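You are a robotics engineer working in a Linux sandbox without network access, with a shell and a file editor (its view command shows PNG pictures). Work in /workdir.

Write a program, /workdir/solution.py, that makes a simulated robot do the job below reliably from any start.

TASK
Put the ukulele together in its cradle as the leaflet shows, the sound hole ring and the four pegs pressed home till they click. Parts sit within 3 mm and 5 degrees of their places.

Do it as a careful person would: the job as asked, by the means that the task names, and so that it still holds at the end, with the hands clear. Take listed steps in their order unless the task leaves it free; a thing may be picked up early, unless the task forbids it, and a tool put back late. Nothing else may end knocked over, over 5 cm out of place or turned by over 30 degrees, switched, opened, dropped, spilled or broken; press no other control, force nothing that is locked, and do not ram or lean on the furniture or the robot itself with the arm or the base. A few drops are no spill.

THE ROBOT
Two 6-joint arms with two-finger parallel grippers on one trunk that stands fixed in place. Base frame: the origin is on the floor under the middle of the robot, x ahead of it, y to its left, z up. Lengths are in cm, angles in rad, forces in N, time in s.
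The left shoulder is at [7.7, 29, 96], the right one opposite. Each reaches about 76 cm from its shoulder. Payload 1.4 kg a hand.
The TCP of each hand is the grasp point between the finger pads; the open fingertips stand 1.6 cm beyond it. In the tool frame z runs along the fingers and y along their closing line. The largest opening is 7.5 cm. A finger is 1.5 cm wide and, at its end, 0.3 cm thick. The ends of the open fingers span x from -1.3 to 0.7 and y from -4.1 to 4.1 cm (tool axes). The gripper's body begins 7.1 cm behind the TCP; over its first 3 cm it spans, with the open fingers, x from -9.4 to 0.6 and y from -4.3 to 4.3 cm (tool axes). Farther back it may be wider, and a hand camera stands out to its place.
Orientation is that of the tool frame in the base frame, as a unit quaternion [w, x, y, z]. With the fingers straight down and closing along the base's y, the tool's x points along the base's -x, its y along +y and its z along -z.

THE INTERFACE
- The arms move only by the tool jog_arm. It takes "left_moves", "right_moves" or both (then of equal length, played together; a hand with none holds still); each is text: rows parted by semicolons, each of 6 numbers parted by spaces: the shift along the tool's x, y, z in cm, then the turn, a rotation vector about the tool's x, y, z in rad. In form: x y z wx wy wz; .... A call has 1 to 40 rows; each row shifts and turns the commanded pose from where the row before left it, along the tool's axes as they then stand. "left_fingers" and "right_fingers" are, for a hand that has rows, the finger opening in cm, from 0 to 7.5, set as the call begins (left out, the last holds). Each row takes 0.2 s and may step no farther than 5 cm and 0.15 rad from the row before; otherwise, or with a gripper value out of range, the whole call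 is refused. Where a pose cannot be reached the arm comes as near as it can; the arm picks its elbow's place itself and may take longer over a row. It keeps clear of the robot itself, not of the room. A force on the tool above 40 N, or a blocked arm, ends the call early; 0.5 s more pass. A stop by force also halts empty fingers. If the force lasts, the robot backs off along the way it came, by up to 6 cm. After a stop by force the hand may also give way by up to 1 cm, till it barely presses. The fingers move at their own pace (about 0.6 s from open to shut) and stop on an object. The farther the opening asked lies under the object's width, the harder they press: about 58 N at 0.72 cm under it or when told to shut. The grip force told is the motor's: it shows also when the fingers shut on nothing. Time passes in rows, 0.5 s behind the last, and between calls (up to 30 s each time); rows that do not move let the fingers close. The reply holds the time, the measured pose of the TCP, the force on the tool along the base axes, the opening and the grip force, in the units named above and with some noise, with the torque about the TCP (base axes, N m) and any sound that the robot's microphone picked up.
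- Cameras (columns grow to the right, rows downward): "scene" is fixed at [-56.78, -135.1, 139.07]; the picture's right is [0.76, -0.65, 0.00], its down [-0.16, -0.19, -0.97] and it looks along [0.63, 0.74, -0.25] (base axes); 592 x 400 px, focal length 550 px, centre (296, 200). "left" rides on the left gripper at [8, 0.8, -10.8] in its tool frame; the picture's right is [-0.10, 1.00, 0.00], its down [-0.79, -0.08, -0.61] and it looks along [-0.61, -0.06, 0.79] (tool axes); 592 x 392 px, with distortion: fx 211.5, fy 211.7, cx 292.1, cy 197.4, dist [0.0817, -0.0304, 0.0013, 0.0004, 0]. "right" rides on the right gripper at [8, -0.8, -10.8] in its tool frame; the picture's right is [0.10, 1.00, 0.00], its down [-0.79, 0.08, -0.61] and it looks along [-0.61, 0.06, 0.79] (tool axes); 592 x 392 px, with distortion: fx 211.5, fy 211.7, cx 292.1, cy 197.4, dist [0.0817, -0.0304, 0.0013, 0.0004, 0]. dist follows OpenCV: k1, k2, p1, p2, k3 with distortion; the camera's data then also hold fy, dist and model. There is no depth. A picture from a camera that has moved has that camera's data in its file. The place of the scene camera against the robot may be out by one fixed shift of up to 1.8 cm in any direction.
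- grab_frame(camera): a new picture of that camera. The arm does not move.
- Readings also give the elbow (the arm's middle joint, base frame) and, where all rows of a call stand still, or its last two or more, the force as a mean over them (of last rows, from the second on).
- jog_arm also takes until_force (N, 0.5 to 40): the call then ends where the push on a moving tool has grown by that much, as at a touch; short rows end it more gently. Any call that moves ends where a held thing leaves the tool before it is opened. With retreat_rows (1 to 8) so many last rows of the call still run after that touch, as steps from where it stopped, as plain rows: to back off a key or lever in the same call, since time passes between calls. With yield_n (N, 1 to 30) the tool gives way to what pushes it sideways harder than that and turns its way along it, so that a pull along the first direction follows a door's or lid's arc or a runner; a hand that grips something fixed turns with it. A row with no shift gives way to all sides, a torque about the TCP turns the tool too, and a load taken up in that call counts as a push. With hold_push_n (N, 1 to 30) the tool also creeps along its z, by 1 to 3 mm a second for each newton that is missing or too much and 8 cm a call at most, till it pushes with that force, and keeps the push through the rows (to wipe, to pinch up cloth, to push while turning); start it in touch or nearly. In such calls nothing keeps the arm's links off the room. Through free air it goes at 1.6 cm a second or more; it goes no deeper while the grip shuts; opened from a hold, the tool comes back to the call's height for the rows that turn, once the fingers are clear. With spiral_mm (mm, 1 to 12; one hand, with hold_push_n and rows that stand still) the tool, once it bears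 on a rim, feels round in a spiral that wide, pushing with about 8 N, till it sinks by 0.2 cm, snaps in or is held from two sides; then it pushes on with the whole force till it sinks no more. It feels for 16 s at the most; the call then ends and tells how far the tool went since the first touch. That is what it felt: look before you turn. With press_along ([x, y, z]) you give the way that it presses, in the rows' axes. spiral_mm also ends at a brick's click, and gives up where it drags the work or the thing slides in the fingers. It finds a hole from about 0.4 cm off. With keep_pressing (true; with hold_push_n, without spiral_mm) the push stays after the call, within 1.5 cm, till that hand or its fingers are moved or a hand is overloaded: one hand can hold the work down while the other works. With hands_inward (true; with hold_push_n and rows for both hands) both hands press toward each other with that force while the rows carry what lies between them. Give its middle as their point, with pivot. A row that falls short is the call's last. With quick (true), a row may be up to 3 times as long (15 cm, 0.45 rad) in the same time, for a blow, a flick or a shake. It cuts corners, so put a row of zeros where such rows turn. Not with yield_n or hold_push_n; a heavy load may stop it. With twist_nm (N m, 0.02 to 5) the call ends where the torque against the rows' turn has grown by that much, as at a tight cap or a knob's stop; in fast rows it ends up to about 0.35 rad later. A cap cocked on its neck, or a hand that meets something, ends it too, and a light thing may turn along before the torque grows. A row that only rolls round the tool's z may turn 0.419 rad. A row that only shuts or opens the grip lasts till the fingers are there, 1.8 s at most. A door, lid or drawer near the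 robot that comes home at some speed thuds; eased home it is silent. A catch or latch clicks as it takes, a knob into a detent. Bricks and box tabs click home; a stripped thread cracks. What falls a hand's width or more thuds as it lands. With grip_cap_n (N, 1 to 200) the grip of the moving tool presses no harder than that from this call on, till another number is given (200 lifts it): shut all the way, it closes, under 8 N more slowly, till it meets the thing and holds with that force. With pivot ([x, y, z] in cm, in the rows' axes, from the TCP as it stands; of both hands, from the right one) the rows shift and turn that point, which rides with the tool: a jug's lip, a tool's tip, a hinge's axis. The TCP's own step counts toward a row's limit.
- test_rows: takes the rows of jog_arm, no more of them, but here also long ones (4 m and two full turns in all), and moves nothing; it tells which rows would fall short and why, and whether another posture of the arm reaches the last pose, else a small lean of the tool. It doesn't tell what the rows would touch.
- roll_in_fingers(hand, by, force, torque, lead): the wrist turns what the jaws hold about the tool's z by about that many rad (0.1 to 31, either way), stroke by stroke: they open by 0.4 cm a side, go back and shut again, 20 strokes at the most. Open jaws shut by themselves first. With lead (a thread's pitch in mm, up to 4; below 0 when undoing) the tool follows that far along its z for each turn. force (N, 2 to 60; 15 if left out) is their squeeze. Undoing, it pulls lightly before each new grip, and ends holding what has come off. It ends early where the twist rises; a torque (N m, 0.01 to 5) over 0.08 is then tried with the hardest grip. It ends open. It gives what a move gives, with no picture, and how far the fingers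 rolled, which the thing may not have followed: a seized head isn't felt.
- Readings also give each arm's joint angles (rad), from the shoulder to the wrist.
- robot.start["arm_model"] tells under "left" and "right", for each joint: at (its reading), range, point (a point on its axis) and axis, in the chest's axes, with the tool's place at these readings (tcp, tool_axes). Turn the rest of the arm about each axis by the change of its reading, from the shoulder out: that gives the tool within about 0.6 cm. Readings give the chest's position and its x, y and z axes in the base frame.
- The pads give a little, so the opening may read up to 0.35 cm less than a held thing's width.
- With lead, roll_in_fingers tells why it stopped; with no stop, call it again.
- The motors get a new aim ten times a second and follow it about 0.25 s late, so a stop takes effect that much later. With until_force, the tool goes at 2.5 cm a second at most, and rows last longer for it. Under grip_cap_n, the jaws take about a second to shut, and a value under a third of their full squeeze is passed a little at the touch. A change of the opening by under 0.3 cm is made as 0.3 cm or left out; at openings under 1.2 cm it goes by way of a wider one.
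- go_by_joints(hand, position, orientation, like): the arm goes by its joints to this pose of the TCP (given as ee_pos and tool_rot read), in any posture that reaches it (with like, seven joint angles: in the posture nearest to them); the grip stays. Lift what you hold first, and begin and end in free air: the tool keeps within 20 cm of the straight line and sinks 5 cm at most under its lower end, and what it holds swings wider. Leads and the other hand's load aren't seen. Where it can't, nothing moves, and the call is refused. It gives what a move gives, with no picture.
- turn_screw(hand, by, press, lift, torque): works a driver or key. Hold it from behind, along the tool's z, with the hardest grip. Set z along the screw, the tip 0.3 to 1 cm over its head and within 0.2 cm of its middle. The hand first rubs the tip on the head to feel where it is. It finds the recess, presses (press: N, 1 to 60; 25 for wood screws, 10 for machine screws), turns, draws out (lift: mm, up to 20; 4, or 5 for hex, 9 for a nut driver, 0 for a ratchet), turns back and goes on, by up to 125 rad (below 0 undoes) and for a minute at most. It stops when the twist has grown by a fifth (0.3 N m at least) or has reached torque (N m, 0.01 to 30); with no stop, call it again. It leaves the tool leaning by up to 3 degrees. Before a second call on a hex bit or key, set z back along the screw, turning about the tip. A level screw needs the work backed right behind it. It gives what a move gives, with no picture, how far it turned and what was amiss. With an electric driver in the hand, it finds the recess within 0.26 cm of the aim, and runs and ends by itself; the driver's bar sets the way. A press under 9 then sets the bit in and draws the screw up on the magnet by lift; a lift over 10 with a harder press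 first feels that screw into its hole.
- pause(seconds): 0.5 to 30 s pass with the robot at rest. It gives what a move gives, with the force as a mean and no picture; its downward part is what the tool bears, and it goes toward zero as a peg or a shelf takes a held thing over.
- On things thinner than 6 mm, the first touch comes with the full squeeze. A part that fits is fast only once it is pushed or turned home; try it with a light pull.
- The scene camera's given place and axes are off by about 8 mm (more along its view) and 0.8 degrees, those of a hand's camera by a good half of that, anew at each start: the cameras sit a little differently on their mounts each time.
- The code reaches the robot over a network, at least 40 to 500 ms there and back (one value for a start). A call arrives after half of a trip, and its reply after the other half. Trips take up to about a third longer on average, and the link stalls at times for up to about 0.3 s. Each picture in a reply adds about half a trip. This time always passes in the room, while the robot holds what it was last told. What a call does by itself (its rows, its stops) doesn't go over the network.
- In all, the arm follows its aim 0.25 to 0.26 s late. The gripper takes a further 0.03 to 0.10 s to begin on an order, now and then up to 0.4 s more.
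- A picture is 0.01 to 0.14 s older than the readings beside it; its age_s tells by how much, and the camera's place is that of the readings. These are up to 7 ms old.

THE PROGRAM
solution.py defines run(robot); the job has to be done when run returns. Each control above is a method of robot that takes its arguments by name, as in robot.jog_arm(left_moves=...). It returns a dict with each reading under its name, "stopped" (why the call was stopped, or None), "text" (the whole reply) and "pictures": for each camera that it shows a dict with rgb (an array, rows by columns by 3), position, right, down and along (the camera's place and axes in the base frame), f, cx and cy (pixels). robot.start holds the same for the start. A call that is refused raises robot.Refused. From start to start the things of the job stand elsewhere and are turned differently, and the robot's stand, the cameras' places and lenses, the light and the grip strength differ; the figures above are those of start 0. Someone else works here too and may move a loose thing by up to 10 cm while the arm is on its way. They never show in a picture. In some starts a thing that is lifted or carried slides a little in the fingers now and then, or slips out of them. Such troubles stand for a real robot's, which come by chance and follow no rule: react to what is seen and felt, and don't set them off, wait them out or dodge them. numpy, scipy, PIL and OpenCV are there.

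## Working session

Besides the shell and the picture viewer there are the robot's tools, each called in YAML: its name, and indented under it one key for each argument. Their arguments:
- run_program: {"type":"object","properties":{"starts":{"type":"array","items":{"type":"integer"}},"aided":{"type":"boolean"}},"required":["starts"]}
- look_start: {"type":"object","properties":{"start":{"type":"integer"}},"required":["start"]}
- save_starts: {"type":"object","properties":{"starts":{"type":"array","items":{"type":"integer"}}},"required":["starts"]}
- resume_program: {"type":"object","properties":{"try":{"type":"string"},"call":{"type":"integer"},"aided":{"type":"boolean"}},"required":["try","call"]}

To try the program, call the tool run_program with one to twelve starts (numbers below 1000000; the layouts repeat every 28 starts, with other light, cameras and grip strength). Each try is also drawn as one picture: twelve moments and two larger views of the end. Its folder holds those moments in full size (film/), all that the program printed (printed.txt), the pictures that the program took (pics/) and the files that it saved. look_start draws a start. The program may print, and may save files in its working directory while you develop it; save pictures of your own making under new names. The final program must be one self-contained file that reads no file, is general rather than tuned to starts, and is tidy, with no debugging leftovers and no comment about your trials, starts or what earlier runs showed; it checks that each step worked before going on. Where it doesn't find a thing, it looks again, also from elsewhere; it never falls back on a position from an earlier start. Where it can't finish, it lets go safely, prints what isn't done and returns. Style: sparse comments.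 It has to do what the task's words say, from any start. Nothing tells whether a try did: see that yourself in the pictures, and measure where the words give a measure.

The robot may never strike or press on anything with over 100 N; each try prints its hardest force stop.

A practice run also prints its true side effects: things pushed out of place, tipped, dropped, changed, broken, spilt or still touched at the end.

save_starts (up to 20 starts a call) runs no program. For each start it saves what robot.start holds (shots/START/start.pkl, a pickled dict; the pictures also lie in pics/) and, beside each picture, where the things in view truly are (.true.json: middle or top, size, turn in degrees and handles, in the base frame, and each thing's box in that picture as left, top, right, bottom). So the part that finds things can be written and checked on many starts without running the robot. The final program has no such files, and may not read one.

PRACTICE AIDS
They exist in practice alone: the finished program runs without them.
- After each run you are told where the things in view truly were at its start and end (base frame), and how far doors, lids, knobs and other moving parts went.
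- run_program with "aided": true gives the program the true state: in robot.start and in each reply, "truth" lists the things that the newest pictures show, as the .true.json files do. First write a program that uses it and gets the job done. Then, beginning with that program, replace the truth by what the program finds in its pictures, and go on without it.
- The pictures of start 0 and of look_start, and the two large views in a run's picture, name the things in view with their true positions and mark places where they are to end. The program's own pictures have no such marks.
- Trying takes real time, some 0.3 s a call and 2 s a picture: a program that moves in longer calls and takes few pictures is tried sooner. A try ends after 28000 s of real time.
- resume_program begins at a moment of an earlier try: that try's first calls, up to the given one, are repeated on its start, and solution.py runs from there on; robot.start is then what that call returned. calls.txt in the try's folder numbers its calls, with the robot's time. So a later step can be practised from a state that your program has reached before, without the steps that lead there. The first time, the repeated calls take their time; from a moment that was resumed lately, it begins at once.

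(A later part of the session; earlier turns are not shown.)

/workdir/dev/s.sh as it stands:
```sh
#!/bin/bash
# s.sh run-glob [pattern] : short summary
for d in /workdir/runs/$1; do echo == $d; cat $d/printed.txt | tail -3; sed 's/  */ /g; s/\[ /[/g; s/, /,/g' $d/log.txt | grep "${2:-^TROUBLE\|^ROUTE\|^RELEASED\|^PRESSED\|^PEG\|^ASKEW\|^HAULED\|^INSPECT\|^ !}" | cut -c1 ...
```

View /tmp/m.jpg

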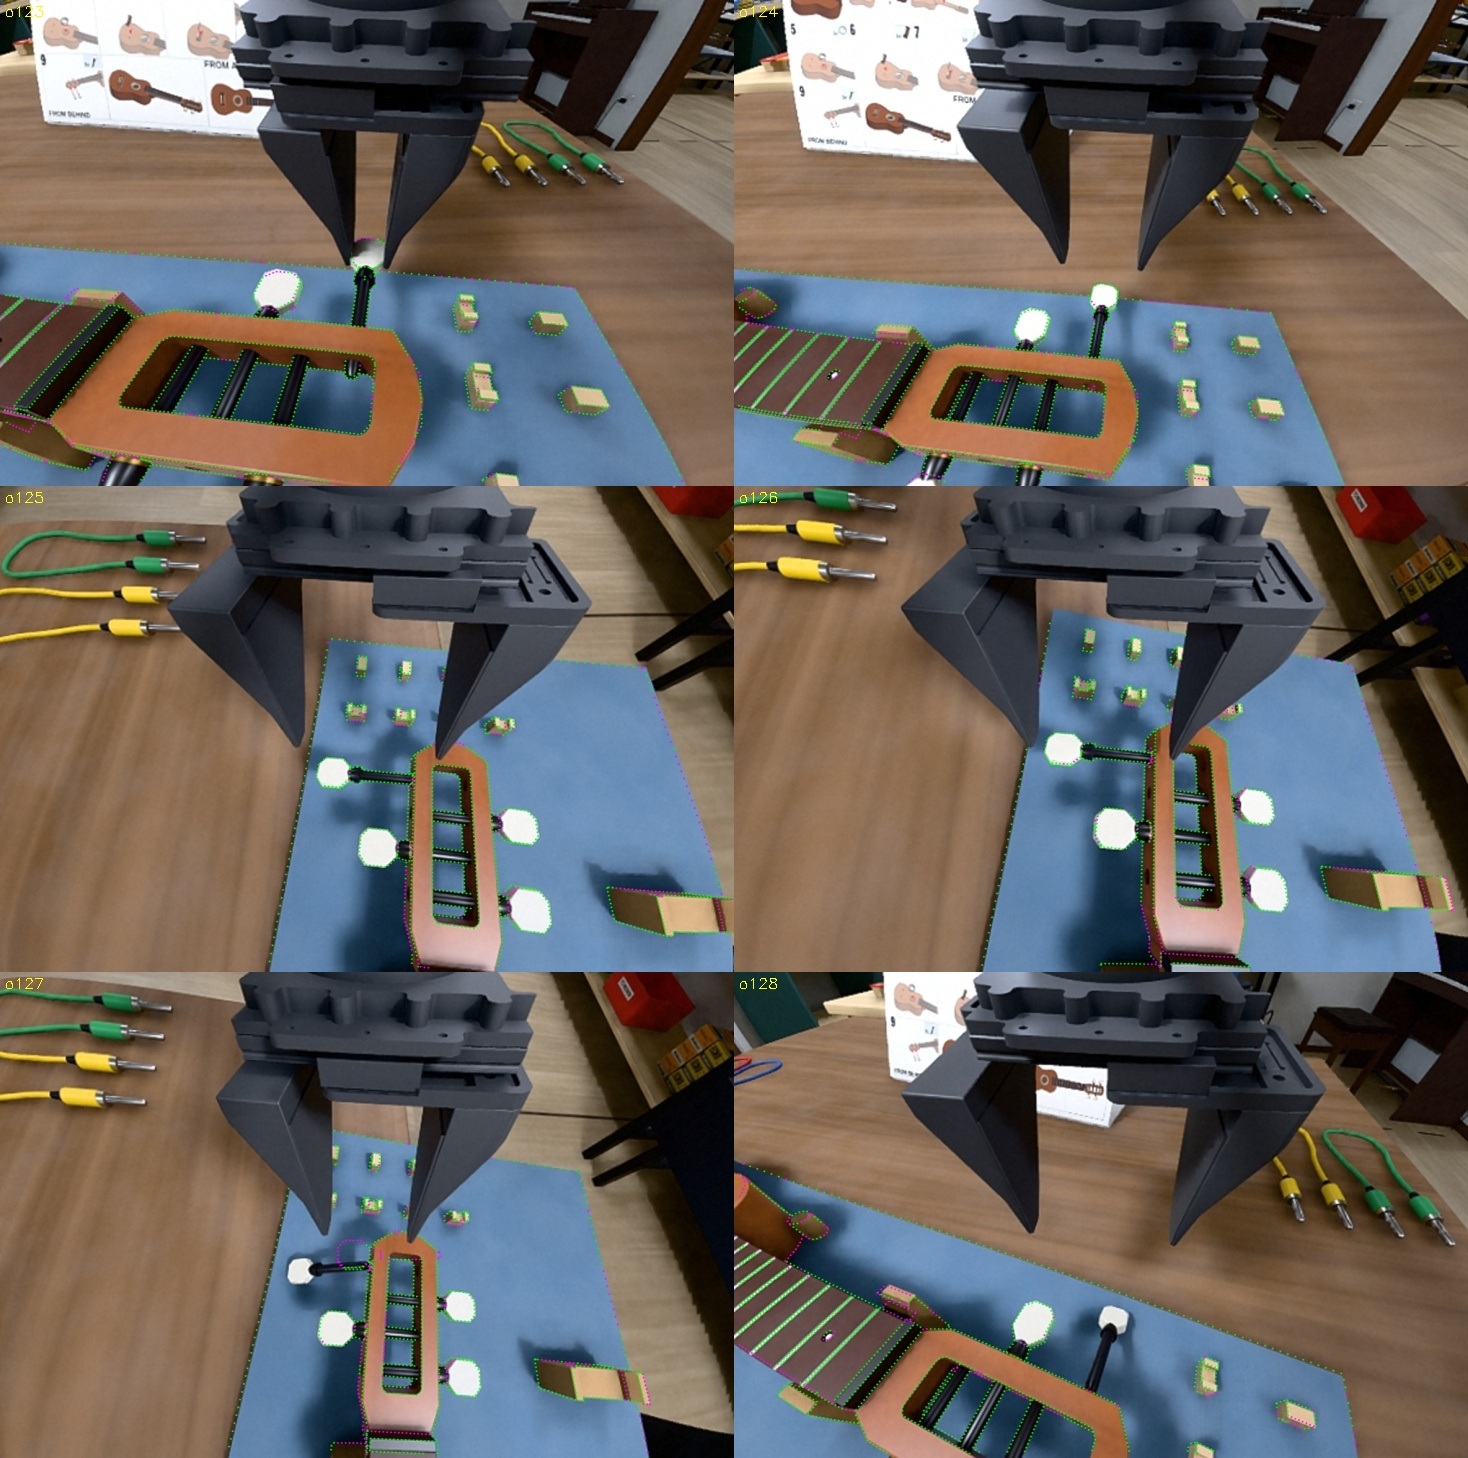

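```bash
cd /workdir/dev; ./s.sh '04[2345]_start*' '^insert peg\|^wobble\|SQUEEZE at\|^PEG\|ROUTE peg' 62 | awk '{printf "%s%s", ($1=="ROUTE"||$1=="=="?"\n":" | "), ($1=="ROUTE"?"R":($1=="PEG"?$2:($1=="=="?$2:($1=="SQUEEZE"?"S"$3" "$5:($1=="wobble"?"w"$3" z"$6:"i"$5" r"$6" z"$9)))))}'
```

```text
/workdir/runs/042_start20 | ifar, rsince zcannot
R | i2.98 r[-0.00 z[-2.98
R | w3.14 z-0.09] | w3.14 z-0.13] | w3.16 z-0.12] | w3.23 z-0.28]
R | w2.93 z-0.06] | w2.69 z-0.11] | w2.79 z0.18] | w2.92 z0.29]
R
R | i5.44 r[0.00 z[-5.44 | i4.44 r[-0.00 z[-4.43 | i5.71 r[0.00 z[-5.71 | i4.92 r[-0.01 z[-4.92 | i4.71 r[0.02 z[-4.71 | i4.47 r[-0.00 z[-4.47 | i4.49 r[0.01 z[-4.49 | i4.43 r[-0.03 z[-4.43 | i5.60 r[0.01 z[-5.60
R | i5.26 r[-0.00 z[-5.26 | i4.65 r[0.00 z[-4.65 | i5.75 r[0.00 z[-5.75 | i5.10 r[-0.01 z[-5.09 | i4.62 r[0.02 z[-4.62 | i4.61 r[-0.00 z[-4.61 | i4.11 r[-0.00 z[-4.06 | i5.34 r[-0.00 z[-5.34 | i4.46 r[0.02 z[-4.46
R | i5.81 r[-0.01 z[-5.81 | i5.25 r[-0.01 z[-5.25 | i5.76 r[-0.00 z[-5.76 | i4.54 r[-0.00 z[-4.54 | i4.22 r[0.00 z[-4.22 | i3.05 r[0.00 z[-3.05
R | w3.07 z0.60] | w2.97 z-0.46] | w2.96 z-0.52] | w3.04 z-0.57]
R | i1.95 r[-0.01 z[-1.72 | i4.57 r[0.00 z[-4.56 | i4.68 r[0.00 z[-4.67
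R
R
/workdir/runs/042_start6
R | i2.89 r[-0.00 z[-2.89 | True
R | i2.85 r[0.00 z[-2.85
R
/workdir/runs/043_start12
R | i3.29 r[-0.00 z[-3.29 | w2.94 z-0.07]
R | i5.07 r[0.00 z[-5.06 | i5.30 r[-0.00 z[-5.30 | i4.85 r[-0.00 z[-4.85 | i4.72 r[-0.00 z[-4.72 | i4.54 r[0.00 z[-4.54 | i5.02 r[-0.01 z[-5.02 | i4.76 r[0.00 z[-4.76 | i4.99 r[-0.01 z[-4.99 | i4.87 r[0.01 z[-4.87
R
/workdir/runs/043_start21
R | i3.02 r[0.00 z[-3.02 | S[-3.01 -0.15 | False
R | w2.90 z-0.21] | S[-3.08 -0.14 | False | S[-3.01 -0.18 | False
R | S[-3.05 -0.21 | True
R | i2.86 r[-0.00 z[-2.86 | S[-2.96 -0.25 | True
R | i3.04 r[-0.00 z[-3.03 | S[-3.00 -0.26 | False | S[-2.97 -0.15 | False
R | S[-2.91 -0.18 | False | S[-2.95 -0.15 | False
R | S[-3.05 -0.14 | False | S[-2.94 -0.16 | False
R
R | i5.20 r[-0.02 z[-5.20 | i5.36 r[-0.01 z[-5.36 | i4.59 r[-0.00 z[-4.59 | i4.57 r[0.01 z[-4.57 | i4.58 r[-0.01 z[-4.58 | i2.88 r[0.00 z[-2.88 | S[-3.04 -0.17 | False | S[-3.05 -0.27 | False
R | S[-2.98 -0.09 | False | S[-2.96 -0.11 | False
R | S[-3.01 -0.32 | False | S[-2.94 -0.14 | False
R | S[-2.98 -0.10 | False | S[-2.03 -0.05 | True
/workdir/runs/044_start12
R | i3.00 r0.12 z-0.06] | S[-2.97 -0.19 | True
R | i2.92 r0.06 z-0.04] | S[-2.96 -0.18 | True
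R | i2.97 r0.35 z0.02]
/workdir/runs/044_start21
R | i3.01 r0.08 z-0.06] | S[-2.97 -0.20 | True
R | i2.88 r0.31 z-0.16] | S[-3.07 -0.34 | True
R | i2.97 r0.03 z-0.04]
/workdir/runs/045_start12 | itogether. r z
R | i2.91 r0.29 z-0.15] | S[-3.02 -0.32 | True
R | i2.94 r0.45 z-0.22] | S[-3.03 -0.33 | True
R | i2.92 r0.03 z-0.01] | S[-2.96 -0.18 | True
R | i2.93 r0.11 z0.06] | S[-3.01 -0.41 | True
/workdir/runs/045_start22 | ifar, rsince zwas | itogether. r z
R | i2.80 r0.13 z-0.06] | S[-2.99 -0.34 | True
R | i2.90 r0.18 z-0.19] | S[-3.09 -0.30 | True
R | i2.88 r0.09 z0.07] | S[-2.89 -0.22 | True
R | i3.15 r0.46 z0.16] | w2.72 z0.18] | S[-3.40 -0.57 | False
R
R | i2.84 r0.10 z0.05] | S[-3.00 -0.17 | True
```

```bash
cd /workdir/runs/045_start12; n=$(grep -n 'ROUTE ring' log.txt | head -1 | cut -d: -f1); m=$(grep -n 'CHECKPOINT 7' log.txt | cut -d: -f1); sed -n "$n,${m}p" log.txt | grep -v 'settle\|snap\|twist\|travel' | sed 's/ T\[44.*//; s/ T\[45.[0-9], -24.*//' | awk '/wip /{c++; if(c%2)next} {print}' | cut -c1-150 | head -150
```

```text
ROUTE ring 0.05 left lean/tilt [7.50 0.00] [0.00 0.05 1.29] [-10.98  20.52   0.56] True
look left 0.84 [-0.10 -0.32 -0.41  0.55 -0.14  0.03] body 0.75 162 ring 0.95 219 saddle 1.00 18
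look left 0.86 [ 0.01 -0.05 -0.07 -0.03  0.19 -0.12] body 0.79 123 ring 1.00 249 saddle 0.00 0
  adv 1.50 0 0.00 [ 0.00 -0.02 -0.00] [-10.97  20.45   2.37] [-0.27  0.14 -0.00]
  adv 1.11 0.45 0.06 [-0.07 -0.03  0.01] [-11.10  20.43   1.99] [ 0.13 -0.04  0.14]
  adv 0.67 0.45 0.07 [-0.05  0.05  0.01] [-11.13  20.50   1.56] [ 0.05 -0.21 -0.17]
  adv -0.04 0.45 -0.19 [-0.11  0.05  0.01] [-11.29  20.49   0.87] [0.05 0.38 0.04]
gripped ring 5.60 5.44 [ 0.03 -0.02  0.03  0.10 -0.05  0.38]
look left 0.77 [-0.01  0.03  0.09 -0.10  0.05  0.09] body 0.85 140 ring 1.00 262 saddle 0.00 0
  held [-0.00 -0.09  0.21  0.25 -0.11 -0.09] [-10.95  20.22   3.52] [0.28 0.51] T[38.1, 22.6, 78.4] y-97.0 t1
look left 0.79 [-0.17  0.43  0.21 -0.44 -0.85  0.07] body 0.79 176 neck 0.55 18 ring 0.74 261 bridge 0.82 212
  held [ 0.00  0.01  0.05  0.80 -0.15  0.14] [-0.24 -3.37  7.49] [ 0.62 -0.26] T[46.4, -2.0, 82.4] y-28.0 t1
look left 0.80 [ 0.05  0.04  0.02  0.15 -0.01 -0.06] body 0.78 157 neck 0.53 19 ring 0.80 260 bridge 0.84 230
  held [ 0.00  0.01  0.01 -0.02 -0.10  0.15] [-0.16 -3.63  6.29] [ 0.11 -0.04] T[46.5, -2.2, 81.2] y-29.0 t1
  adv 0.16 0 0.00 [ 0.05 -0.02  0.00] [-0.18 -4.10  6.30] [0.15 0.36 0.22] T[46.4, -2.7, 81.7] y-29.0 t7
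  adv 0.13 0.16 0.13 [0.13 0.07 0.00] [-0.09 -4.01  6.27] [ 0.21 -0.01 -0.25] T[46.5, -2.7, 81.7] y-29.0 t7
  adv -0.09 0.31 0.06 [-0.06  0.05 -0.00] [-0.29 -4.03  6.04] [-0.01  0.05  0.36] T[46.3, -2.6, 81.5] y-29.0 t7
  adv 1.51 0 0.00 [-0.06  0.05 -0.00] [-0.29 -4.03  6.04] [-0.01  0.05  0.36] T[46.3, -2.6, 81.5] y-29.0 t7
  adv 1.44 0.20 0.12 [0.03 0.00 0.00] [-0.19 -4.08  5.96] [ 0.10  0.07 -0.13] T[46.4, -2.6, 81.5] y-29.0 t7
  adv 1.03 0.40 -0.09 [-0.16  0.04 -0.00] [-0.38 -4.05  5.55] [-0.49 -0.05  0.01] T[46.3, -2.6, 81.1] y-29.0 t7
  adv 1.00 0.20 0.09 [ 0.13 -0.12  0.00] [-0.09 -4.20  5.53] [0.24 0.09 0.11] T[46.5, -2.7, 81.0] y-29.0 t7
  adv 1.01 0.40 0.29 [ 0.09 -0.19  0.00] [-0.14 -4.28  5.53] [0.36 0.42 0.16] T[46.5, -2.7, 81.0] y-29.0 t8
  adv 0.99 0.60 0.47 [ 0.05 -0.17  0.00] [-0.17 -4.25  5.51] [ 0.29  0.40 -0.27] T[46.6, -2.7, 81.0] y-28.0 t8
  wip 1.00 0.10 [-0.05  0.01  0.73] [-0.26 -4.00  5.56] [-0.11  0.32 -0.60] T[46.4, -2.6, 81.0] y-28.0 t7
  wip 0.70 0.11 [-0.07  0.02  0.74] [-0.20 -3.71  5.57] [-0.00  0.50 -0.57] T[46.4, -2.4, 81.0] y-28.0 t8
  wip 0.46 0.17 [-0.05  0.01  0.77] [-0.12 -3.48  5.59] [ 0.18  0.73 -0.35] T[46.5, -2.2, 81.0] y-28.0 t8
  wip 0.40 0.40 [-0.03  0.01  0.77] [-0.08 -3.42  5.59] [ 0.26  0.64 -0.39] T[46.6, -2.1, 81.0] y-28.0 t8
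  wip 0.29 0.59 [-0.00  0.00  0.75] [-0.02 -3.32  5.57] [ 0.43  0.37 -0.39] T[46.6, -2.1, 81.0] y-28.0 t8
  wip 0.22 0.82 [-0.03  0.01  0.73] [-0.04 -3.25  5.55] [ 0.40  0.36 -0.31] T[46.6, -2.0, 81.1] y-28.0 t8
  wip 0.13 1.03 [-0.01  0.00  0.74] [ 0.01 -3.17  5.57] [ 0.48  0.38 -0.40] T[46.7, -2.0, 81.1] y-28.0 t8
caught True 0.74 [ 0.09  0.38 -0.00] T[46.7, -2.0, 81.1] y-28.0 t8
wipe 0 True 0.70 0.81 [-0.19  0.79 -0.00] T[46.4, -1.4, 81.1] y-28.0 t1
  wip 1.52 0.28 [-0.47  0.12  1.02] [-0.38 -2.44  5.85] [ 0.34 -0.31 -1.39] T[46.4, -1.1, 81.2] y-27.0 t9
  wip 1.16 0.22 [-0.79  0.21  1.23] [-0.79 -2.70  6.06] [-0.27 -0.18 -1.27] T[46.0, -1.3, 81.5] y-28.0 t9
  wip 0.96 0.32 [-0.68  0.18  1.07] [-0.73 -2.93  5.89] [-0.20 -0.28 -1.25] T[46.0, -1.5, 81.3] y-28.0 t9
  wip 0.76 0.42 [-0.64  0.17  1.02] [-0.74 -3.13  5.84] [-0.16 -0.25 -1.44] T[46.0, -1.7, 81.3] y-27.0 t9
  wip 0.49 0.45 [-0.49  0.13  1.10] [-0.66 -3.43  5.92] [-0.10 -0.14 -1.29] T[46.0, -2.0, 81.3] y-28.0 t9
  wip 0.40 0.66 [-0.54  0.14  1.08] [-0.74 -3.50  5.90] [-0.23 -0.07 -1.21] T[46.0, -2.1, 81.3] y-28.0 t9
caught False 1.09 [-0.66 -0.44 -0.00] T[45.9, -2.6, 81.3] y-28.0 t8
wipe 1 False 0.70 1.09 [-0.66 -0.44 -0.00] T[45.9, -2.6, 81.3] y-28.0 t8
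  wip 0.60 0 [-0.70  0.19  1.01] [-0.71 -3.47  5.84] [ 0.49  0.41 -0.91] T[46.0, -2.1, 81.3] y-28.0 t7
  wip 0.29 0.01 [-0.88  0.24  1.03] [-0.81 -3.11  5.85] [ 0.53  0.10 -0.80] T[45.9, -1.7, 81.3] y-28.0 t7
  wip -0.09 0 [-0.90  0.24  1.00] [-0.74 -2.75  5.83] [ 0.49  0.14 -0.82] T[46.0, -1.4, 81.3] y-28.0 t7
caught False 1.00 [-0.65  0.80 -0.00] T[46.0, -1.4, 81.3] y-28.0 t7
wipe 2 False 0.70 1.00 [-0.65  0.80 -0.00] T[46.0, -1.4, 81.3] y-28.0 t7
insert ring 0 False 1.00 [-0.65  0.80 -0.00] T[46.0, -1.4, 81.3] y-28.0 t7
look left 0.78 [ 0.07 -0.03 -0.07  0.08 -0.13  0.11] body 0.76 153 neck 0.65 20 ring 0.78 260 bridge 0.83 224
  held [ 0.00  0.00  0.00 -0.08 -0.04 -0.02] [-0.08 -3.59  6.79] [ 0.01 -0.02] T[46.6, -2.2, 81.6] y-29.0 t1
  adv 0.25 0 0.00 [0.05 0.00 0.00] [-0.20 -4.00  6.39] [0.35 0.05 0.18] T[46.4, -2.6, 81.7] y-29.0 t7
  adv 0.17 0.20 0.11 [ 0.01 -0.04  0.00] [-0.23 -4.04  6.30] [ 0.27  0.28 -0.07] T[46.4, -2.6, 81.7] y-29.0 t7
  adv -0.01 0.37 0.10 [ 0.03  0.06 -0.00] [-0.21 -3.94  6.13] [ 0.03 -0.13 -0.15] T[46.4, -2.5, 81.6] y-29.0 t7
  adv 1.60 0 0.00 [ 0.03  0.06 -0.00] [-0.21 -3.94  6.13] [ 0.03 -0.13 -0.15] T[46.4, -2.5, 81.6] y-29.0 t7
  adv 1.32 0.20 -0.08 [-0.12  0.05 -0.00] [-0.36 -3.96  5.84] [-0.39  0.06  0.04] T[46.3, -2.5, 81.3] y-29.0 t7
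  adv 1.15 0.20 -0.05 [ 0.07 -0.03  0.00] [-0.17 -4.04  5.68] [0.03 0.11 0.15] T[46.5, -2.6, 81.1] y-29.0 t7
  adv 1.06 0.20 0.06 [ 0.18 -0.08  0.00] [-0.06 -4.09  5.58] [ 0.25  0.16 -0.20] T[46.6, -2.6, 81.0] y-29.0 t7
  adv 1.06 0.40 0.26 [ 0.16 -0.14  0.00] [-0.08 -4.14  5.59] [0.56 0.10 0.21] T[46.5, -2.6, 81.0] y-29.0 t7
  adv 1.05 0.60 0.45 [-0.08 -0.10 -0.00] [-0.33 -4.11  5.58] [0.17 0.26 0.52] T[46.4, -2.6, 81.0] y-29.0 t7
  wip 0.84 0 [-0.03  0.01  0.82] [-0.22 -3.77  5.64] [0.31 0.33 0.80] T[46.4, -2.4, 81.1] y-30.0 t8
  wip 0.65 0.11 [-0.07  0.02  0.85] [-0.20 -3.59  5.68] [0.34 0.52 0.76] T[46.4, -2.2, 81.1] y-30.0 t8
  wip 0.52 0.28 [-0.09  0.02  0.84] [-0.19 -3.45  5.66] [0.46 0.32 0.88] T[46.5, -2.1, 81.1] y-30.0 t8
  wip 0.34 0.40 [-0.01  0.00  0.87] [-0.06 -3.30  5.70] [0.62 0.35 1.08] T[46.6, -2.0, 81.1] y-30.0 t8
  wip 0.26 0.62 [-0.01  0.00  0.94] [-0.04 -3.22  5.76] [0.57 0.32 1.11] T[46.6, -1.9, 81.2] y-30.0 t8
  wip 0.19 0.86 [-0.04  0.01  0.93] [-0.06 -3.15  5.75] [0.51 0.30 1.30] T[46.6, -1.9, 81.2] y-30.0 t8
  wip 0.14 1.10 [-0.05  0.01  0.92] [-0.05 -3.09  5.75] [0.50 0.32 1.22] T[46.6, -1.9, 81.2] y-30.0 t8
caught True 0.92 [ 0.06  0.41 -0.00] T[46.6, -1.9, 81.2] y-30.0 t8
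wipe 0 True 0.82 0.87 [-0.17  0.69 -0.00] T[46.4, -1.4, 81.1] y-31.0 t1
  wip 1.26 0.18 [-0.26  0.07  0.93] [-0.25 -2.67  5.76] [-0.31  0.55  2.08] T[46.5, -1.3, 81.2] y-31.0 t8
  wip 1.04 0.26 [-0.19  0.05  0.93] [-0.24 -2.90  5.75] [-0.27  0.55  1.85] T[46.5, -1.5, 81.1] y-31.0 t8
  wip 0.73 0.25 [-0.19  0.05  0.98] [-0.33 -3.20  5.80] [-0.28  1.08  1.61] T[46.4, -1.7, 81.2] y-31.0 t8
  wip 0.69 0.51 [-0.22  0.06  0.95] [-0.36 -3.23  5.77] [-0.56  0.59  1.49] T[46.4, -1.8, 81.2] y-31.0 t8
  wip 0.41 0.54 [-0.02  0.00  1.02] [-0.23 -3.55  5.84] [-0.04  0.70  1.44] T[46.4, -2.1, 81.2] y-31.0 t8
  wip 0.38 0.80 [-0.04  0.01  1.05] [-0.26 -3.57  5.88] [-0.16  0.74  1.47] T[46.4, -2.1, 81.2] y-31.0 t8
  wip 0.35 1.07 [-0.02  0.01  1.06] [-0.25 -3.61  5.88] [-0.11  0.77  1.72] T[46.4, -2.1, 81.2] y-31.0 t8
caught True 1.06 [-0.15 -0.11 -0.00] T[46.4, -2.1, 81.2] y-31.0 t8
wipe 1 True 0.82 0.84 [-0.04  0.15 -0.00] T[46.5, -1.9, 81.0] y-31.0 t1
insert ring 1 False 0.84 [-0.04  0.15 -0.00] T[46.5, -1.9, 81.0] y-31.0 t1
look left 0.78 [-0.02  0.07  0.12 -0.12  0.02 -0.10] body 0.76 159 neck 0.71 19 ring 0.80 258 bridge 0.84 232
  held [ 0.00  0.00  0.00  0.32 -0.09 -0.03] [-0.23 -3.41  6.40] [ 0.11 -0.01] T[46.5, -2.0, 81.2] y-29.0 t1
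  adv 0.32 0 0.00 [ 0.00 -0.01  0.00] [-0.17 -4.04  6.46] [-0.27  0.03  0.05] T[46.5, -2.6, 82.0] y-30.0 t7
  adv -0.36 0.20 -0.48 [-0.01  0.09 -0.00] [-0.19 -3.94  5.78] [-0.10 -0.20 -0.33] T[46.5, -2.5, 81.2] y-29.0 t7
  adv 1.25 0 0.00 [-0.01  0.09 -0.00] [-0.19 -3.94  5.78] [-0.10 -0.20 -0.33] T[46.5, -2.5, 81.2] y-29.0 t7
  adv 1.04 0.20 -0.01 [-0.13 -0.01 -0.00] [-0.31 -4.04  5.56] [-0.16  0.19  0.23] T[46.4, -2.6, 81.1] y-30.0 t7
  adv 0.95 0.20 0.10 [-0.09 -0.02 -0.00] [-0.26 -4.05  5.47] [-0.21  0.16 -0.09] T[46.4, -2.6, 81.0] y-30.0 t7
  adv 0.95 0.40 0.30 [ 0.05 -0.00  0.00] [-0.12 -4.03  5.47] [-0.08 -0.09 -0.06] T[46.5, -2.6, 81.0] y-30.0 t7
  adv 0.95 0.60 0.50 [ 0.10 -0.05  0.00] [-0.07 -4.07  5.48] [-0.00 -0.01 -0.04] T[46.6, -2.6, 81.0] y-30.0 t7
  wip 1.01 0.24 [ 0.04 -0.01  0.60] [-0.11 -3.99  5.43] [-0.06  0.07  0.24] T[46.6, -2.6, 81.0] y-30.0 t7
  wip 0.80 0.32 [ 0.03 -0.01  0.59] [-0.07 -3.77  5.42] [-0.19  0.03 -0.04] T[46.6, -2.4, 81.0] y-30.0 t7
  wip 0.72 0.55 [ 0.06 -0.02  0.60] [-0.02 -3.71  5.43] [-0.15  0.03 -0.12] T[46.7, -2.4, 81.0] y-30.0 t7
  wip 0.58 0.70 [ 0.00 -0.00  0.57] [-0.04 -3.55  5.39] [-0.35  0.30 -0.42] T[46.7, -2.3, 81.0] y-29.0 t8
  wip 0.46 0.88 [ 0.02 -0.00  0.58] [ 0.00 -3.44  5.40] [-0.27  0.28 -0.37] T[46.7, -2.2, 81.0] y-29.0 t8
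  wip 0.27 0.99 [-0.03  0.01  0.56] [ 0.01 -3.25  5.39] [-0.37  0.27 -0.37] T[46.7, -2.0, 81.0] y-29.0 t8
caught True 0.57 [ 0.11  0.29 -0.00] T[46.7, -1.9, 81.0] y-29.0 t8
wipe 0 True 0.62 0.65 [ 0.09  0.15 -0.00] T[46.7, -1.9, 81.0] y-28.0 t0
  wip 0.64 0.00 [ 0.00 -0.00  0.53] [-0.08 -3.36  5.36] [-0.65  1.01 -1.81] T[46.7, -2.0, 80.9] y-28.0 t8
  wip 0.55 0.21 [-0.00  0.00  0.55] [-0.11 -3.44  5.37] [-0.81  0.97 -1.83] T[46.6, -2.0, 80.9] y-28.0 t8
  wip 0.46 0.42 [-0.02  0.01  0.52] [-0.15 -3.53  5.35] [-0.85  0.91 -1.92] T[46.6, -2.1, 80.9] y-28.0 t8
  wip 0.43 0.69 [-0.01  0.00  0.57] [-0.15 -3.56  5.40] [-1.01  0.84 -1.94] T[46.6, -2.1, 80.9] y-28.0 t8
  wip 0.40 0.96 [-0.01  0.00  0.58] [-0.15 -3.59  5.41] [-1.00  0.90 -1.93] T[46.6, -2.1, 80.9] y-28.0 t8
caught True 0.58 [-0.03 -0.14  0.00] T[46.6, -2.1, 80.9] y-28.0 t8
wipe 1 True 0.62 0.60 [0.09 0.04 0.00] T[46.7, -2.1, 80.9] y-27.0 t1
insert ring 2 False 0.60 [0.09 0.04 0.00] T[46.7, -2.1, 80.9] y-27.0 t1
look left 0.80 [ 0.02 -0.04 -0.03  0.12 -0.05  0.00] body 0.80 163 neck 0.50 20 ring 0.77 258 bridge 0.84 226
  held [-0.00  0.00  0.00 -0.11 -0.02 -0.16] [-0.15 -3.52  6.86] [ 0.02 -0.06] T[46.5, -2.1, 81.7] y-30.0 t1
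  adv -0.39 0 0.00 [-0.38  0.18 -0.00] [-0.86 -3.84  5.75] [-0.74 -0.11 -0.26] T[45.8, -2.4, 81.2] y-30.0 t7
  adv 1.22 0 0.00 [-0.38  0.18 -0.00] [-0.86 -3.84  5.75] [-0.74 -0.11 -0.26] T[45.8, -2.4, 81.2] y-30.0 t7
  adv 1.43 0.20 0.41 [ 0.17 -0.10  0.00] [-0.31 -4.13  5.95] [0.42 0.11 0.40] T[46.3, -2.7, 81.5] y-30.0 t7
  adv 1.06 0.40 0.24 [-0.03 -0.01 -0.00] [-0.51 -4.04  5.59] [-0.07  0.06 -0.13] T[46.1, -2.6, 81.1] y-30.0 t7
  adv 1.04 0.20 0.41 [-0.05 -0.06 -0.00] [-0.53 -4.09  5.56] [-0.08  0.05 -0.06] T[46.1, -2.6, 81.1] y-30.0 t7
  adv 1.02 0.40 0.59 [-0.05 -0.05 -0.00] [-0.53 -4.08  5.54] [-0.08 -0.00 -0.06] T[46.1, -2.6, 81.1] y-30.0 t7
  adv 1.04 0.60 0.82 [-0.04 -0.08  0.00] [-0.52 -4.11  5.57] [-0.02  0.09  0.02] T[46.1, -2.6, 81.1] y-30.0 t7
  wip 0.99 0 [-0.02  0.01  1.14] [-0.48 -3.95  5.96] [-0.20 -0.40  0.26] T[46.2, -2.5, 81.4] y-30.0 t7
  wip 0.65 0 [ 0.10 -0.03  1.26] [-0.26 -3.65  6.09] [-0.06 -0.64  0.33] T[46.4, -2.3, 81.6] y-30.0 t7
  wip 0.32 0 [ 0.05 -0.01  0.97] [-0.23 -3.32  5.80] [ 0.02 -0.82  0.32] T[46.4, -1.9, 81.2] y-30.0 t6
  wip 0.20 0.18 [ 0.08 -0.02  0.95] [-0.17 -3.22  5.78] [ 0.02 -0.65  0.29] T[46.5, -1.8, 81.2] y-30.0 t7
  wip 0.14 0.42 [ 0.05 -0.01  0.99] [-0.19 -3.15  5.81] [ 0.11 -0.64  0.25] T[46.5, -1.8, 81.3] y-30.0 t7
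  wip -0.42 0.16 [-0.02  0.01  1.07] [-0.10 -2.59  5.89] [-0.15 -1.16 -0.09] T[46.7, -1.2, 81.4] y-30.0 t6
caught False 1.07 [ 0.01  0.85 -0.00] T[46.7, -1.2, 81.4] y-30.0 t6
wipe 0 False 1.08 1.07 [ 0.01  0.85 -0.00] T[46.7, -1.2, 81.4] y-30.0 t6
  wip 1.37 0.05 [ 0.17 -0.05  1.45] [-0.03 -2.70  6.28] [-0.10 -2.07  0.16] T[46.7, -1.4, 81.7] y-30.0 t11
  wip 1.10 0.09 [ 0.18 -0.05  1.48] [-0.09 -2.96  6.31] [-0.17 -1.98  0.14] T[46.7, -1.6, 81.8] y-30.0 t11
  wip 0.92 0.21 [ 0.24 -0.07  1.54] [-0.07 -3.16  6.37] [-0.02 -1.96  0.09] T[46.6, -1.8, 81.8] y-30.0 t11
  wip 0.63 0.21 [ 0.12 -0.03  1.48] [-0.27 -3.41  6.31] [-0.41 -2.18  0.22] T[46.4, -2.0, 81.7] y-30.0 t11
  wip 0.28 0.17 [-0.03  0.01  1.24] [-0.51 -3.70  6.07] [-0.56 -2.33  0.03] T[46.2, -2.3, 81.5] y-30.0 t11
  wip -0.19 0 [ 0.28 -0.08  1.16] [-0.33 -4.23  5.99] [-0.04 -1.66 -0.12] T[46.3, -2.8, 81.4] y-30.0 t10
caught False 1.16 [-0.22 -0.79  0.00] T[46.3, -2.8, 81.4] y-30.0 t10
wipe 1 False 1.08 1.16 [-0.22 -0.79  0.00] T[46.3, -2.8, 81.4] y-30.0 t10
  wip 0.68 0.01 [ 0.16 -0.04  0.66] [-0.13 -3.72  5.48] [-1.46 -2.96  0.03] T[46.6, -2.4, 81.0] y-30.0 t5
  wip 0.37 0.07 [ 0.25 -0.07  0.65] [ 0.05 -3.44  5.47] [-1.18 -3.05  0.04] T[46.7, -2.1, 81.0] y-30.0 t5
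  wip 0.26 0.26 [ 0.25 -0.07  0.65] [ 0.08 -3.34  5.47] [-1.20 -2.84  0.47] T[46.7, -2.0, 81.0] y-31.0 t5
  wip 0.22 0.52 [ 0.22 -0.06  0.61] [ 0.05 -3.29  5.44] [-1.22 -2.91  0.32] T[46.7, -2.0, 81.0] y-31.0 t5
  wip 0.15 0.75 [ 0.25 -0.07  0.63] [ 0.10 -3.23  5.46] [-1.14 -2.49  0.24] T[46.7, -2.0, 81.0] y-31.0 t6
  wip 0.09 0.99 [ 0.24 -0.07  0.62] [ 0.11 -3.17  5.45] [-1.27 -2.65  0.19] T[46.7, -2.0, 81.0] y-31.0 t6
caught True 0.59 [ 0.16  0.31 -0.00] T[46.7, -1.9, 81.0] y-31.0 t6
wipe 2 True 1.08 0.81 [ 0.21  0.82 -0.00] T[46.8, -1.3, 81.0] y-31.0 t6
insert ring 3 False 0.81 [ 0.21  0.82 -0.00] T[46.8, -1.3, 81.0] y-31.0 t6
TROUBLE fill the ring does not go in
look left 0.81 [-0.25 -0.01  0.04  0.18 -0.90 -0.11] body 0.79 19 ring 0.89 260 bridge 0.79 40
  held [-0.00 -0.01 -0.02 -2.15  0.23  0.00] [-16.74  10.75   2.27] [-0.42 -3.21] T[31.4, 13.7, 77.2] y-135.0 t3
  adv 1.70 0 0.00 [ 0.26 -0.24  0.00] [-16.95  10.87   2.36] [ 0.44 -3.21 -0.17] T[31.4, 13.7, 77.2] y-135.0 t3
  adv 1.28 0.35 -0.07 [-0.16  0.01 -0.00] [-17.37  11.13   1.94] [ 0.10 -0.36 -0.25] T[31.1, 14.1, 76.7] y-135.0 t0
  adv 1.04 0.35 0.04 [ 0.16 -0.10 -0.00] [-17.05  11.02   1.70] [ 0.10 -0.25  0.49] T[31.4, 13.9, 76.5] y-135.0 t0
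  adv 0.81 0.35 0.16 [0.01 0.01 0.00] [-17.20  11.12   1.47] [-0.11  0.13 -0.14] T[31.3, 14.0, 76.3] y-135.0 t0
  adv 0.46 0.35 0.16 [ 0.01 -0.01  0.00] [-17.20  11.10   1.12] [0.02 0.04 0.14] T[31.3, 14.0, 75.9] y-135.0 t0
  adv 0.25 0.35 0.30 [-0.03 -0.01  0.00] [-17.24  11.11   0.91] [ 0.02 -0.01 -0.03] T[31.2, 14.0, 75.7] y-135.0 t0
  adv 0.04 0.35 0.44 [-0.02 -0.00  0.00] [-17.23  11.11   0.70] [-0.00 -0.06 -0.03] T[31.2, 14.0, 75.5] y-135.0 t0
  adv 0.01 0.24 0.64 [ 0.01 -0.01  0.00] [-17.20  11.11   0.67] [-0.01 -0.15 -0.04] T[31.2, 14.0, 75.5] y-135.0 t0
  adv -0.01 0.44 0.83 [ 0.01 -0.01  0.00] [-17.19  11.11   0.65] [-0.01 -0.16 -0.04] T[31.2, 14.0, 75.5] y-135.0 t0
  adv -0.05 0.63 0.98 [ 0.04 -0.02  0.00] [-17.17  11.10   0.61] [-0.02 -0.21 -0.04] T[31.3, 14.0, 75.5] y-135.0 t0
look left 0.85 [ 0.04  0.07  0.15  0.03 -0.14 -0.30] body 0.48 27 ring 0.99 223 bridge 0.98 19
ROUTE ring 0.04 left lean/tilt [7.50 0.00] [-0.05 -0.01  1.29] [-16.99  11.07   0.54] True
```

```bash
cd /workdir/runs; for k in fretboard nut ring bridge saddle; do echo "## $k"; for d in 03[6-9]_* 04*_*; do [ -f $d/log.txt ] && grep -q "^insert $k" $d/log.txt && echo "$d: $(grep "^insert $k" $d/log.txt | awk '{printf "%s(%s) ", substr($4,1,1), $5}')"; done; done; sed -n '/^def ring_shape/,/^def /p;/^def saddle_shape/,/^def /p;/^def bridge_shape/,/^def /p' ../dev/src/b_shapes.py; grep -n "ring\|saddle" ../dev/src/b_shapes.py
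```

```text
## fretboard
036_start1: 0([-0.10) 0([-0.18) 0([) 0([-0.29) 0([-0.02) 0([-0.05) 0([-0.04) 0([-0.04) -([) 
036_start12: 0([) 0([-0.11) 
036_start13: 0([-0.03) 
036_start14: 0([) 
037_start11: T(0.00) 
037_start2: F(0.12) F(0.17) F(0.26) T(-0.34) 
037_start3: F(-0.02) F(-0.08) F(0.19) T(-0.10) 
037_start5: T(-0.20) 
039_start11: T(-0.13) 
039_start18: T(-0.17) 
039_start3: T(-0.18) 
039_start5: T(-0.23) 
040_start0: T(-0.02) 
041_start18: F(0.06) F(0.27) F(0.25) F(0.29) F(0.21) F(0.33) F(0.33) T(-0.22) 
041_start4: T(-0.10) 
042_start20: F(0.61) F(0.45) T(-0.01) 
042_start6: F(0.30) F(0.24) T(-0.07) 
045_start12: F(0.07) T(0.15) 
045_start22: T(-0.02) 
## nut
036_start1: 0([-0.01) 
036_start12: 0([) 
036_start13: 0([-0.02) 0([-0.13) 0([-0.12) 0([-0.10) 0([) 0([-0.07) 
036_start14: 0([) 0([-0.05) 0([) 0([) 0([-0.02) 0([) 
037_start11: F(0.80) F(0.66) F(0.71) F(0.63) F(0.62) F(0.54) T(0.27) 
037_start2: F(0.53) F(0.66) F(0.76) F(0.53) F(0.50) F(0.58) T(0.09) 
037_start3: F(0.47) F(0.53) F(0.47) F(0.81) F(0.57) F(0.61) F(0.61) F(0.60) F(0.59) T(0.08) 
037_start5: F(0.67) F(0.75) F(0.46) F(0.64) F(1.06) F(0.57) F(0.61) F(0.62) F(0.68) 
039_start11: F(-0.09) T(0.12) F(-0.28) F(-0.02) F(-0.20) F(-0.15) F(0.76) F(0.76) F(0.59) F(0.66) F(0.09) T(-0.38) 
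039_start18: F(0.12) F(0.03) T(-0.22) F(-0.39) T(-0.37) 
039_start3: F(-0.06) T(-0.25) 
039_start5: T(-0.05) 
040_start0: T(0.26) F(0.58) F(0.56) F(0.50) F(0.55) 
041_start18: F(0.15) F(0.14) T(0.14) 
041_start4: T(0.03) 
042_start20: F(0.41) F(0.20) T(-0.01) 
042_start6: T(0.08) 
045_start12: T(0.15) 
045_start22: F(0.21) T(0.33) 
## ring
036_start1: 0([-0.06) 0([-0.01) 
036_start12: 0([) 
036_start13: 0([-0.07) 
036_start14: 0([-0.02) 0([-0.02) 0([-0.10) 
037_start11: T(0.36) 
037_start2: T(0.32) 
037_start3: T(0.32) 
039_start11: F(0.72) T(0.33) 
039_start18: T(0.48) 
039_start3: F(0.75) T(0.55) 
039_start5: T(0.27) 
041_start18: T(0.50) 
041_start4: F(0.72) F(0.64) F(0.72) F(0.65) F(0.65) F(0.65) F(0.68) T(0.54) 
042_start20: F(0.59) T(0.49) 
042_start6: T(0.42) 
045_start12: F(1.00) F(0.84) F(0.60) F(0.81) T(0.49) 
045_start22: T(0.39) 
## bridge
036_start1: -([0.05) 
036_start12: 0([-0.07) 0([-0.07) 0([-0.04) 
036_start13: -([-0.00) 
036_start14: -([-0.02) 
037_start11: T(0.02) 
037_start2: T(0.09) 
037_start3: T(-0.00) 
039_start18: T(-0.04) 
039_start3: T(-0.04) 
039_start5: T(0.02) 
041_start18: T(0.07) 
041_start4: T(-0.01) 
042_start20: T(0.09) 
042_start6: T(0.04) 
045_start12: T(-0.13) 
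045_start22: T(-0.03) 
## saddle
036_start1: 0([-0.02) 0([-0.11) 0([-0.00) 0([-0.02) 0([-0.20) 0([-0.19) 0([-0.05) 0([) 0([-0.05) 
036_start12: 0([-0.02) 0([) 
036_start13: 0([-0.10) 
036_start14: -([0.02) 
037_start11: T(0.02) 
039_start3: T(-0.03) 
039_start5: T(0.03) 
041_start18: F(0.44) F(0.45) T(-0.01) 
041_start4: F(0.33) F(0.25) F(0.29) F(0.66) F(0.57) F(0.63) F(0.66) T(-0.02) 
042_start20: T(0.24) 
042_start6: T(0.08) 
045_start12: F(0.29) F(0.40) T(0.04) 
045_start22: T(0.16) 
def ring_shape():
    """Origin: the middle of the flange's underside."""
    top, foot, inner = v(0.32), v(-0.78), circle(v(1.77), n=28)
    outside = [level(circle(r, n=28), z) for r, z in ((2.08, foot), (2.08, 0), (2.8, 0), (2.8, top))]
    s = Shape().loft(outside, BONE, [level(inner, foot), level(inner, top)])
    return s.mark(level(circle(v(2.37), n=28), top), Z, BLACK, level(circle(v(2.19), n=28), top)).done()


def bridge_shape():
def bridge_shape():
    """Origin: on the underside, between the pin holes."""
    top, y0, y1 = v(0.8), v(-1.1), v(1.07)
    s = Shape().prism(mirrored([(3.25, y0), (3.4, y0 + .15), (3.4, y1 - .15), (3.25, y1)]), 0, top, ROSE)
    s.box(-v(2.22), v(2.14), v(0.3), v(1.03), top, v(0.91), CREAM)
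    s.mark(level(rectangle(-v(2.25), v(2.23), v(-0.69), v(-0.33)), top), Z, DARK)
    for x in (-BRIDGE_PIN[0], BRIDGE_PIN[0]):
        s.mark(level(circle(v(0.22), x, 0), top), Z, DARK)
    return s.done()


def peg_shape():
42:    def loft(self, rings, material, bore=None):
43:        rings = np.array(rings, float)
44:        axis = unit(area_vector(rings[0]))
45:        if axis @ (rings[-1] - rings[0]).sum(0) < 0:
46:            rings, axis = rings[:, ::-1], -axis
47:        walls = [rings]
223:def ring_shape():
265:    peg_rests=peg_rests_shape(), nut_holder=holder_shape(-3.5, v(2.31)), saddle_holder=holder_shape(4, v(2.69)),
268:              ring=ring_shape(), bridge=bridge_shape(), saddle=strip_shape(4.4, v(0.3), BONE), peg=peg_shape())
```

```bash
cd /workdir/runs/045_start12; n=$(grep -n 'ROUTE saddle' log.txt | head -1 | cut -d: -f1); m=$(grep -n 'CHECKPOINT 9' log.txt | cut -d: -f1); sed -n "$n,${m}p" log.txt | grep -v 'settle\|snap\|twist\|travel\| adv' | sed 's/ T\[44.*//; s/ T\[45.[0-9], -24.*//' | awk '/wip /{c++; if(c%2)next} {print}' | cut -c1-150 | head -90
```

```text
ROUTE saddle 0.02 left lean/tilt [-7.50  0.00] [-0.17  0.00  2.25] [ 4.95 23.28  0.57] True
look left 0.68 [ 0.11 -0.16 -0.38  0.51  0.06 -0.19] body 0.54 88 saddle 0.97 38
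look left 0.73 [ 0.03  0.03 -0.09  0.08 -0.10 -0.08] body 0.79 59 saddle 0.98 42
gripped saddle 0.30 0.18 [ 0.01  0.02  0.05 -0.10  0.06 -0.24]
look left 0.67 [ 0.07  0.03  0.16 -0.10  0.05 -0.10] body 0.72 73 saddle 0.98 20
  held [0.03 0.01 0.03 0.19 0.64 0.18] [ 4.81 23.31  2.89] [-0.99  1.56] T[54.2, 24.1, 77.8] y-59.0 t1
look left 0.69 [-0.11  0.15  0.18 -0.29  0.03  0.45] body 0.53 269 neck 0.58 30 saddle 0.90 20
  held [ 0.02  0.00  0.01 -0.21 -0.39  0.03] [0.42 4.82 8.41] [0.63 0.04] T[47.8, 6.1, 83.4] y-96.0 t1
look left 0.71 [-0.00  0.06  0.09 -0.15 -0.00 -0.07] body 0.56 274 neck 0.75 22 saddle 0.94 19
  held [ 0.02 -0.01  0.04 -0.00 -0.48  0.03] [0.02 4.91 7.36] [0.54 0.19] T[47.4, 6.3, 82.3] y-96.0 t0
caught False 0.15 [-0.51 -0.03 -0.00] T[46.9, 6.2, 81.7] y-96.0 t5
wipe 0 False 0.15 0.27 [-0.63 -0.04 -0.00] T[46.8, 6.2, 81.8] y-96.0 t1
caught False 0.55 [-0.60 -0.04 -0.00] T[46.7, 6.2, 82.0] y-95.0 t4
wipe 1 False 0.15 0.55 [-0.60 -0.04 -0.00] T[46.7, 6.2, 82.0] y-95.0 t4
  wip 1.24 0.26 [ 0.00 -0.05  0.58] [-0.75  4.66  6.49] [-0.42  0.48 -0.19] T[46.7, 6.1, 82.1] y-96.0 t6
  wip 1.17 0.49 [-0.00 -0.01  0.54] [-0.68  4.71  6.44] [ 0.29 -0.15 -0.02] T[46.7, 6.1, 82.0] y-96.0 t5
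  wip 1.15 0.77 [-0.00  0.01  0.47] [-0.66  4.73  6.38] [ 0.10  0.05 -0.02] T[46.8, 6.1, 82.0] y-96.0 t6
  wip 0.85 0.77 [ 0.00 -0.04  0.49] [-0.36  4.68  6.40] [0.00 0.46 0.32] T[47.1, 6.0, 82.1] y-96.0 t6
  wip 0.44 0.66 [ 0.00 -0.07  0.49] [0.05 4.65 6.40] [-0.04 -0.40  0.16] T[47.4, 5.9, 82.0] y-96.0 t5
  wip 0.25 0.77 [-0.00 -0.01  0.46] [0.24 4.71 6.37] [ 0.05 -0.25 -0.24] T[47.6, 6.0, 82.0] y-96.0 t5
  wip 0.08 0.90 [-0.00 -0.00  0.52] [0.41 4.72 6.43] [-0.10  0.14 -0.02] T[47.7, 5.9, 82.0] y-96.0 t6
caught True 0.49 [ 0.58 -0.12  0.00] T[47.9, 5.9, 82.0] y-96.0 t5
wipe 2 True 0.15 0.29 [ 0.53 -0.39  0.00] T[47.9, 5.7, 81.9] y-96.0 t1
insert saddle 0 False 0.29 [ 0.53 -0.39  0.00] T[47.9, 5.7, 81.9] y-96.0 t1
look left 0.71 [-0.01 -0.01 -0.03  0.05 -0.06  0.02] body 0.57 264 neck 0.69 20 saddle 0.94 20
  held [ 0.02 -0.01  0.02 -0.23 -1.04 -0.02] [0.06 4.79 7.55] [ 1.31 -0.31] T[47.5, 6.1, 82.5] y-96.0 t0
caught False 0.22 [-0.85 -0.03 -0.00] T[46.7, 6.3, 81.7] y-96.0 t6
wipe 0 False 0.22 0.36 [-1.00  0.08 -0.00] T[46.4, 6.3, 81.8] y-96.0 t2
caught False 0.63 [-1.28  0.18 -0.00] T[46.1, 6.5, 82.0] y-96.0 t3
wipe 1 False 0.22 0.63 [-1.28  0.18 -0.00] T[46.1, 6.5, 82.0] y-96.0 t3
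  wip 1.87 0.04 [-0.00  0.14  0.36] [-1.41  4.83  6.27] [ 0.98  1.10 -0.27] T[46.1, 6.3, 81.7] y-96.0 t7
  wip 1.84 0.30 [-0.00  0.11  0.38] [-1.37  4.80  6.29] [-0.26  0.07  0.06] T[46.1, 6.3, 81.8] y-96.0 t6
  wip 1.57 0.34 [ 0.00 -0.04  0.37] [-1.10  4.65  6.28] [ 0.11 -0.52  0.06] T[46.3, 6.2, 81.8] y-96.0 t6
  wip 1.17 0.23 [-0.00  0.07  0.23] [-0.70  4.76  6.14] [-0.17 -0.16  0.21] T[46.8, 6.2, 81.7] y-96.0 t6
caught False 0.23 [-0.66 -0.05 -0.00] T[46.8, 6.2, 81.7] y-96.0 t6
wipe 2 False 0.22 0.40 [-0.52  0.10 -0.00] T[46.9, 6.3, 81.9] y-96.0 t2
insert saddle 1 False 0.40 [-0.52  0.10 -0.00] T[46.9, 6.3, 81.9] y-96.0 t2
look left 0.71 [ 0.03 -0.05  0.04 -0.01  0.10  0.04] body 0.58 271 neck 0.62 28 saddle 0.92 21
  held [ 0.01  0.01  0.01 -0.18 -0.66  0.10] [0.13 4.76 7.48] [ 0.99 -0.21] T[47.5, 6.1, 82.4] y-96.0 t1
  wip 0.34 0 [ 0.00 -0.04  0.63] [0.22 4.79 6.54] [-0.07 -0.01  0.11] T[47.7, 6.1, 82.1] y-96.0 t6
  wip -0.12 0 [-0.00  0.02  0.60] [0.68 4.86 6.51] [ 0.11  0.30 -0.17] T[48.0, 6.2, 82.1] y-96.0 t7
caught False 0.60 [0.71 0.04 0.00] T[48.0, 6.2, 82.1] y-96.0 t7
wipe 0 False 0.61 0.60 [0.71 0.04 0.00] T[48.0, 6.2, 82.1] y-96.0 t7
  wip 1.51 0.03 [ 0.00 -0.06  0.42] [1.03 4.87 6.33] [ 0.24  0.18 -0.13] T[48.4, 6.1, 81.8] y-96.0 t3
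  wip 1.41 0.23 [ 0.00 -0.04  0.36] [0.92 4.89 6.27] [ 0.23  0.05 -0.07] T[48.3, 6.1, 81.8] y-96.0 t3
  wip 1.25 0.37 [-0.00  0.00  0.32] [0.76 4.93 6.23] [-0.34 -0.09  0.02] T[48.1, 6.1, 81.8] y-96.0 t4
  wip 0.98 0.40 [ 0.00 -0.06  0.35] [0.50 4.87 6.26] [ 0.01  0.07 -0.05] T[47.8, 6.1, 81.7] y-96.0 t3
  wip 0.85 0.58 [ 0.00 -0.09  0.34] [0.37 4.83 6.25] [-0.06  0.03 -0.16] T[47.7, 6.2, 81.7] y-96.0 t3
  wip 0.60 0.63 [ 0.00 -0.06  0.30] [0.12 4.86 6.21] [ 0.28 -0.13  0.06] T[47.5, 6.2, 81.7] y-96.0 t4
  wip 0.43 0.76 [ 0.00 -0.08  0.28] [-0.05  4.84  6.19] [ 0.27 -0.10 -0.08] T[47.4, 6.2, 81.7] y-96.0 t4
  wip 0.34 0.96 [ 0.00 -0.02  0.36] [-0.14  4.90  6.26] [-0.02  0.06 -0.06] T[47.3, 6.2, 81.8] y-96.0 t4
caught True 0.42 [-0.09  0.05 -0.00] T[47.3, 6.2, 81.8] y-96.0 t4
wipe 1 True 0.61 0.04 [-0.02 -0.12 -0.00] T[47.4, 6.1, 81.6] y-96.0 t1
insert saddle 2 True 0.04 [-0.02 -0.12 -0.00] T[47.4, 6.1, 81.6] y-96.0 t1
RELEASED saddle False T[47.5, 6.2, 81.4] y-95.0 t0
look left 0.72 [ 0.02  0.07 -0.07  0.06 -0.10  0.01] body 0.64 195 neck 0.64 131
CONFIRM saddle 1.00 55 0.98 0.83 [ 0.46 -0.25 -0.85] 14.44 [ 0.04 -0.04  0.04  3.20] [-2.87  1.39 -0.19] T[47.5, 6.2, 81.4] y-95.0 t0
look left 0.59 [ 0.10 -0.06  0.09  0.28 -0.01  0.38] body 0.34 167 neck 0.55 68
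CONFIRM saddle 0.97 35 0.87 0.77 [ 0.81 -0.20 -0.55] 17.61 [ 0.04 -0.03  0.04  2.69] [-2.56  0.83 -0.05] T[47.5, 6.2, 81.4] y-95.0 t0
CHECKPOINT 9 done 6 call 1112 pics 78 t 1865
```

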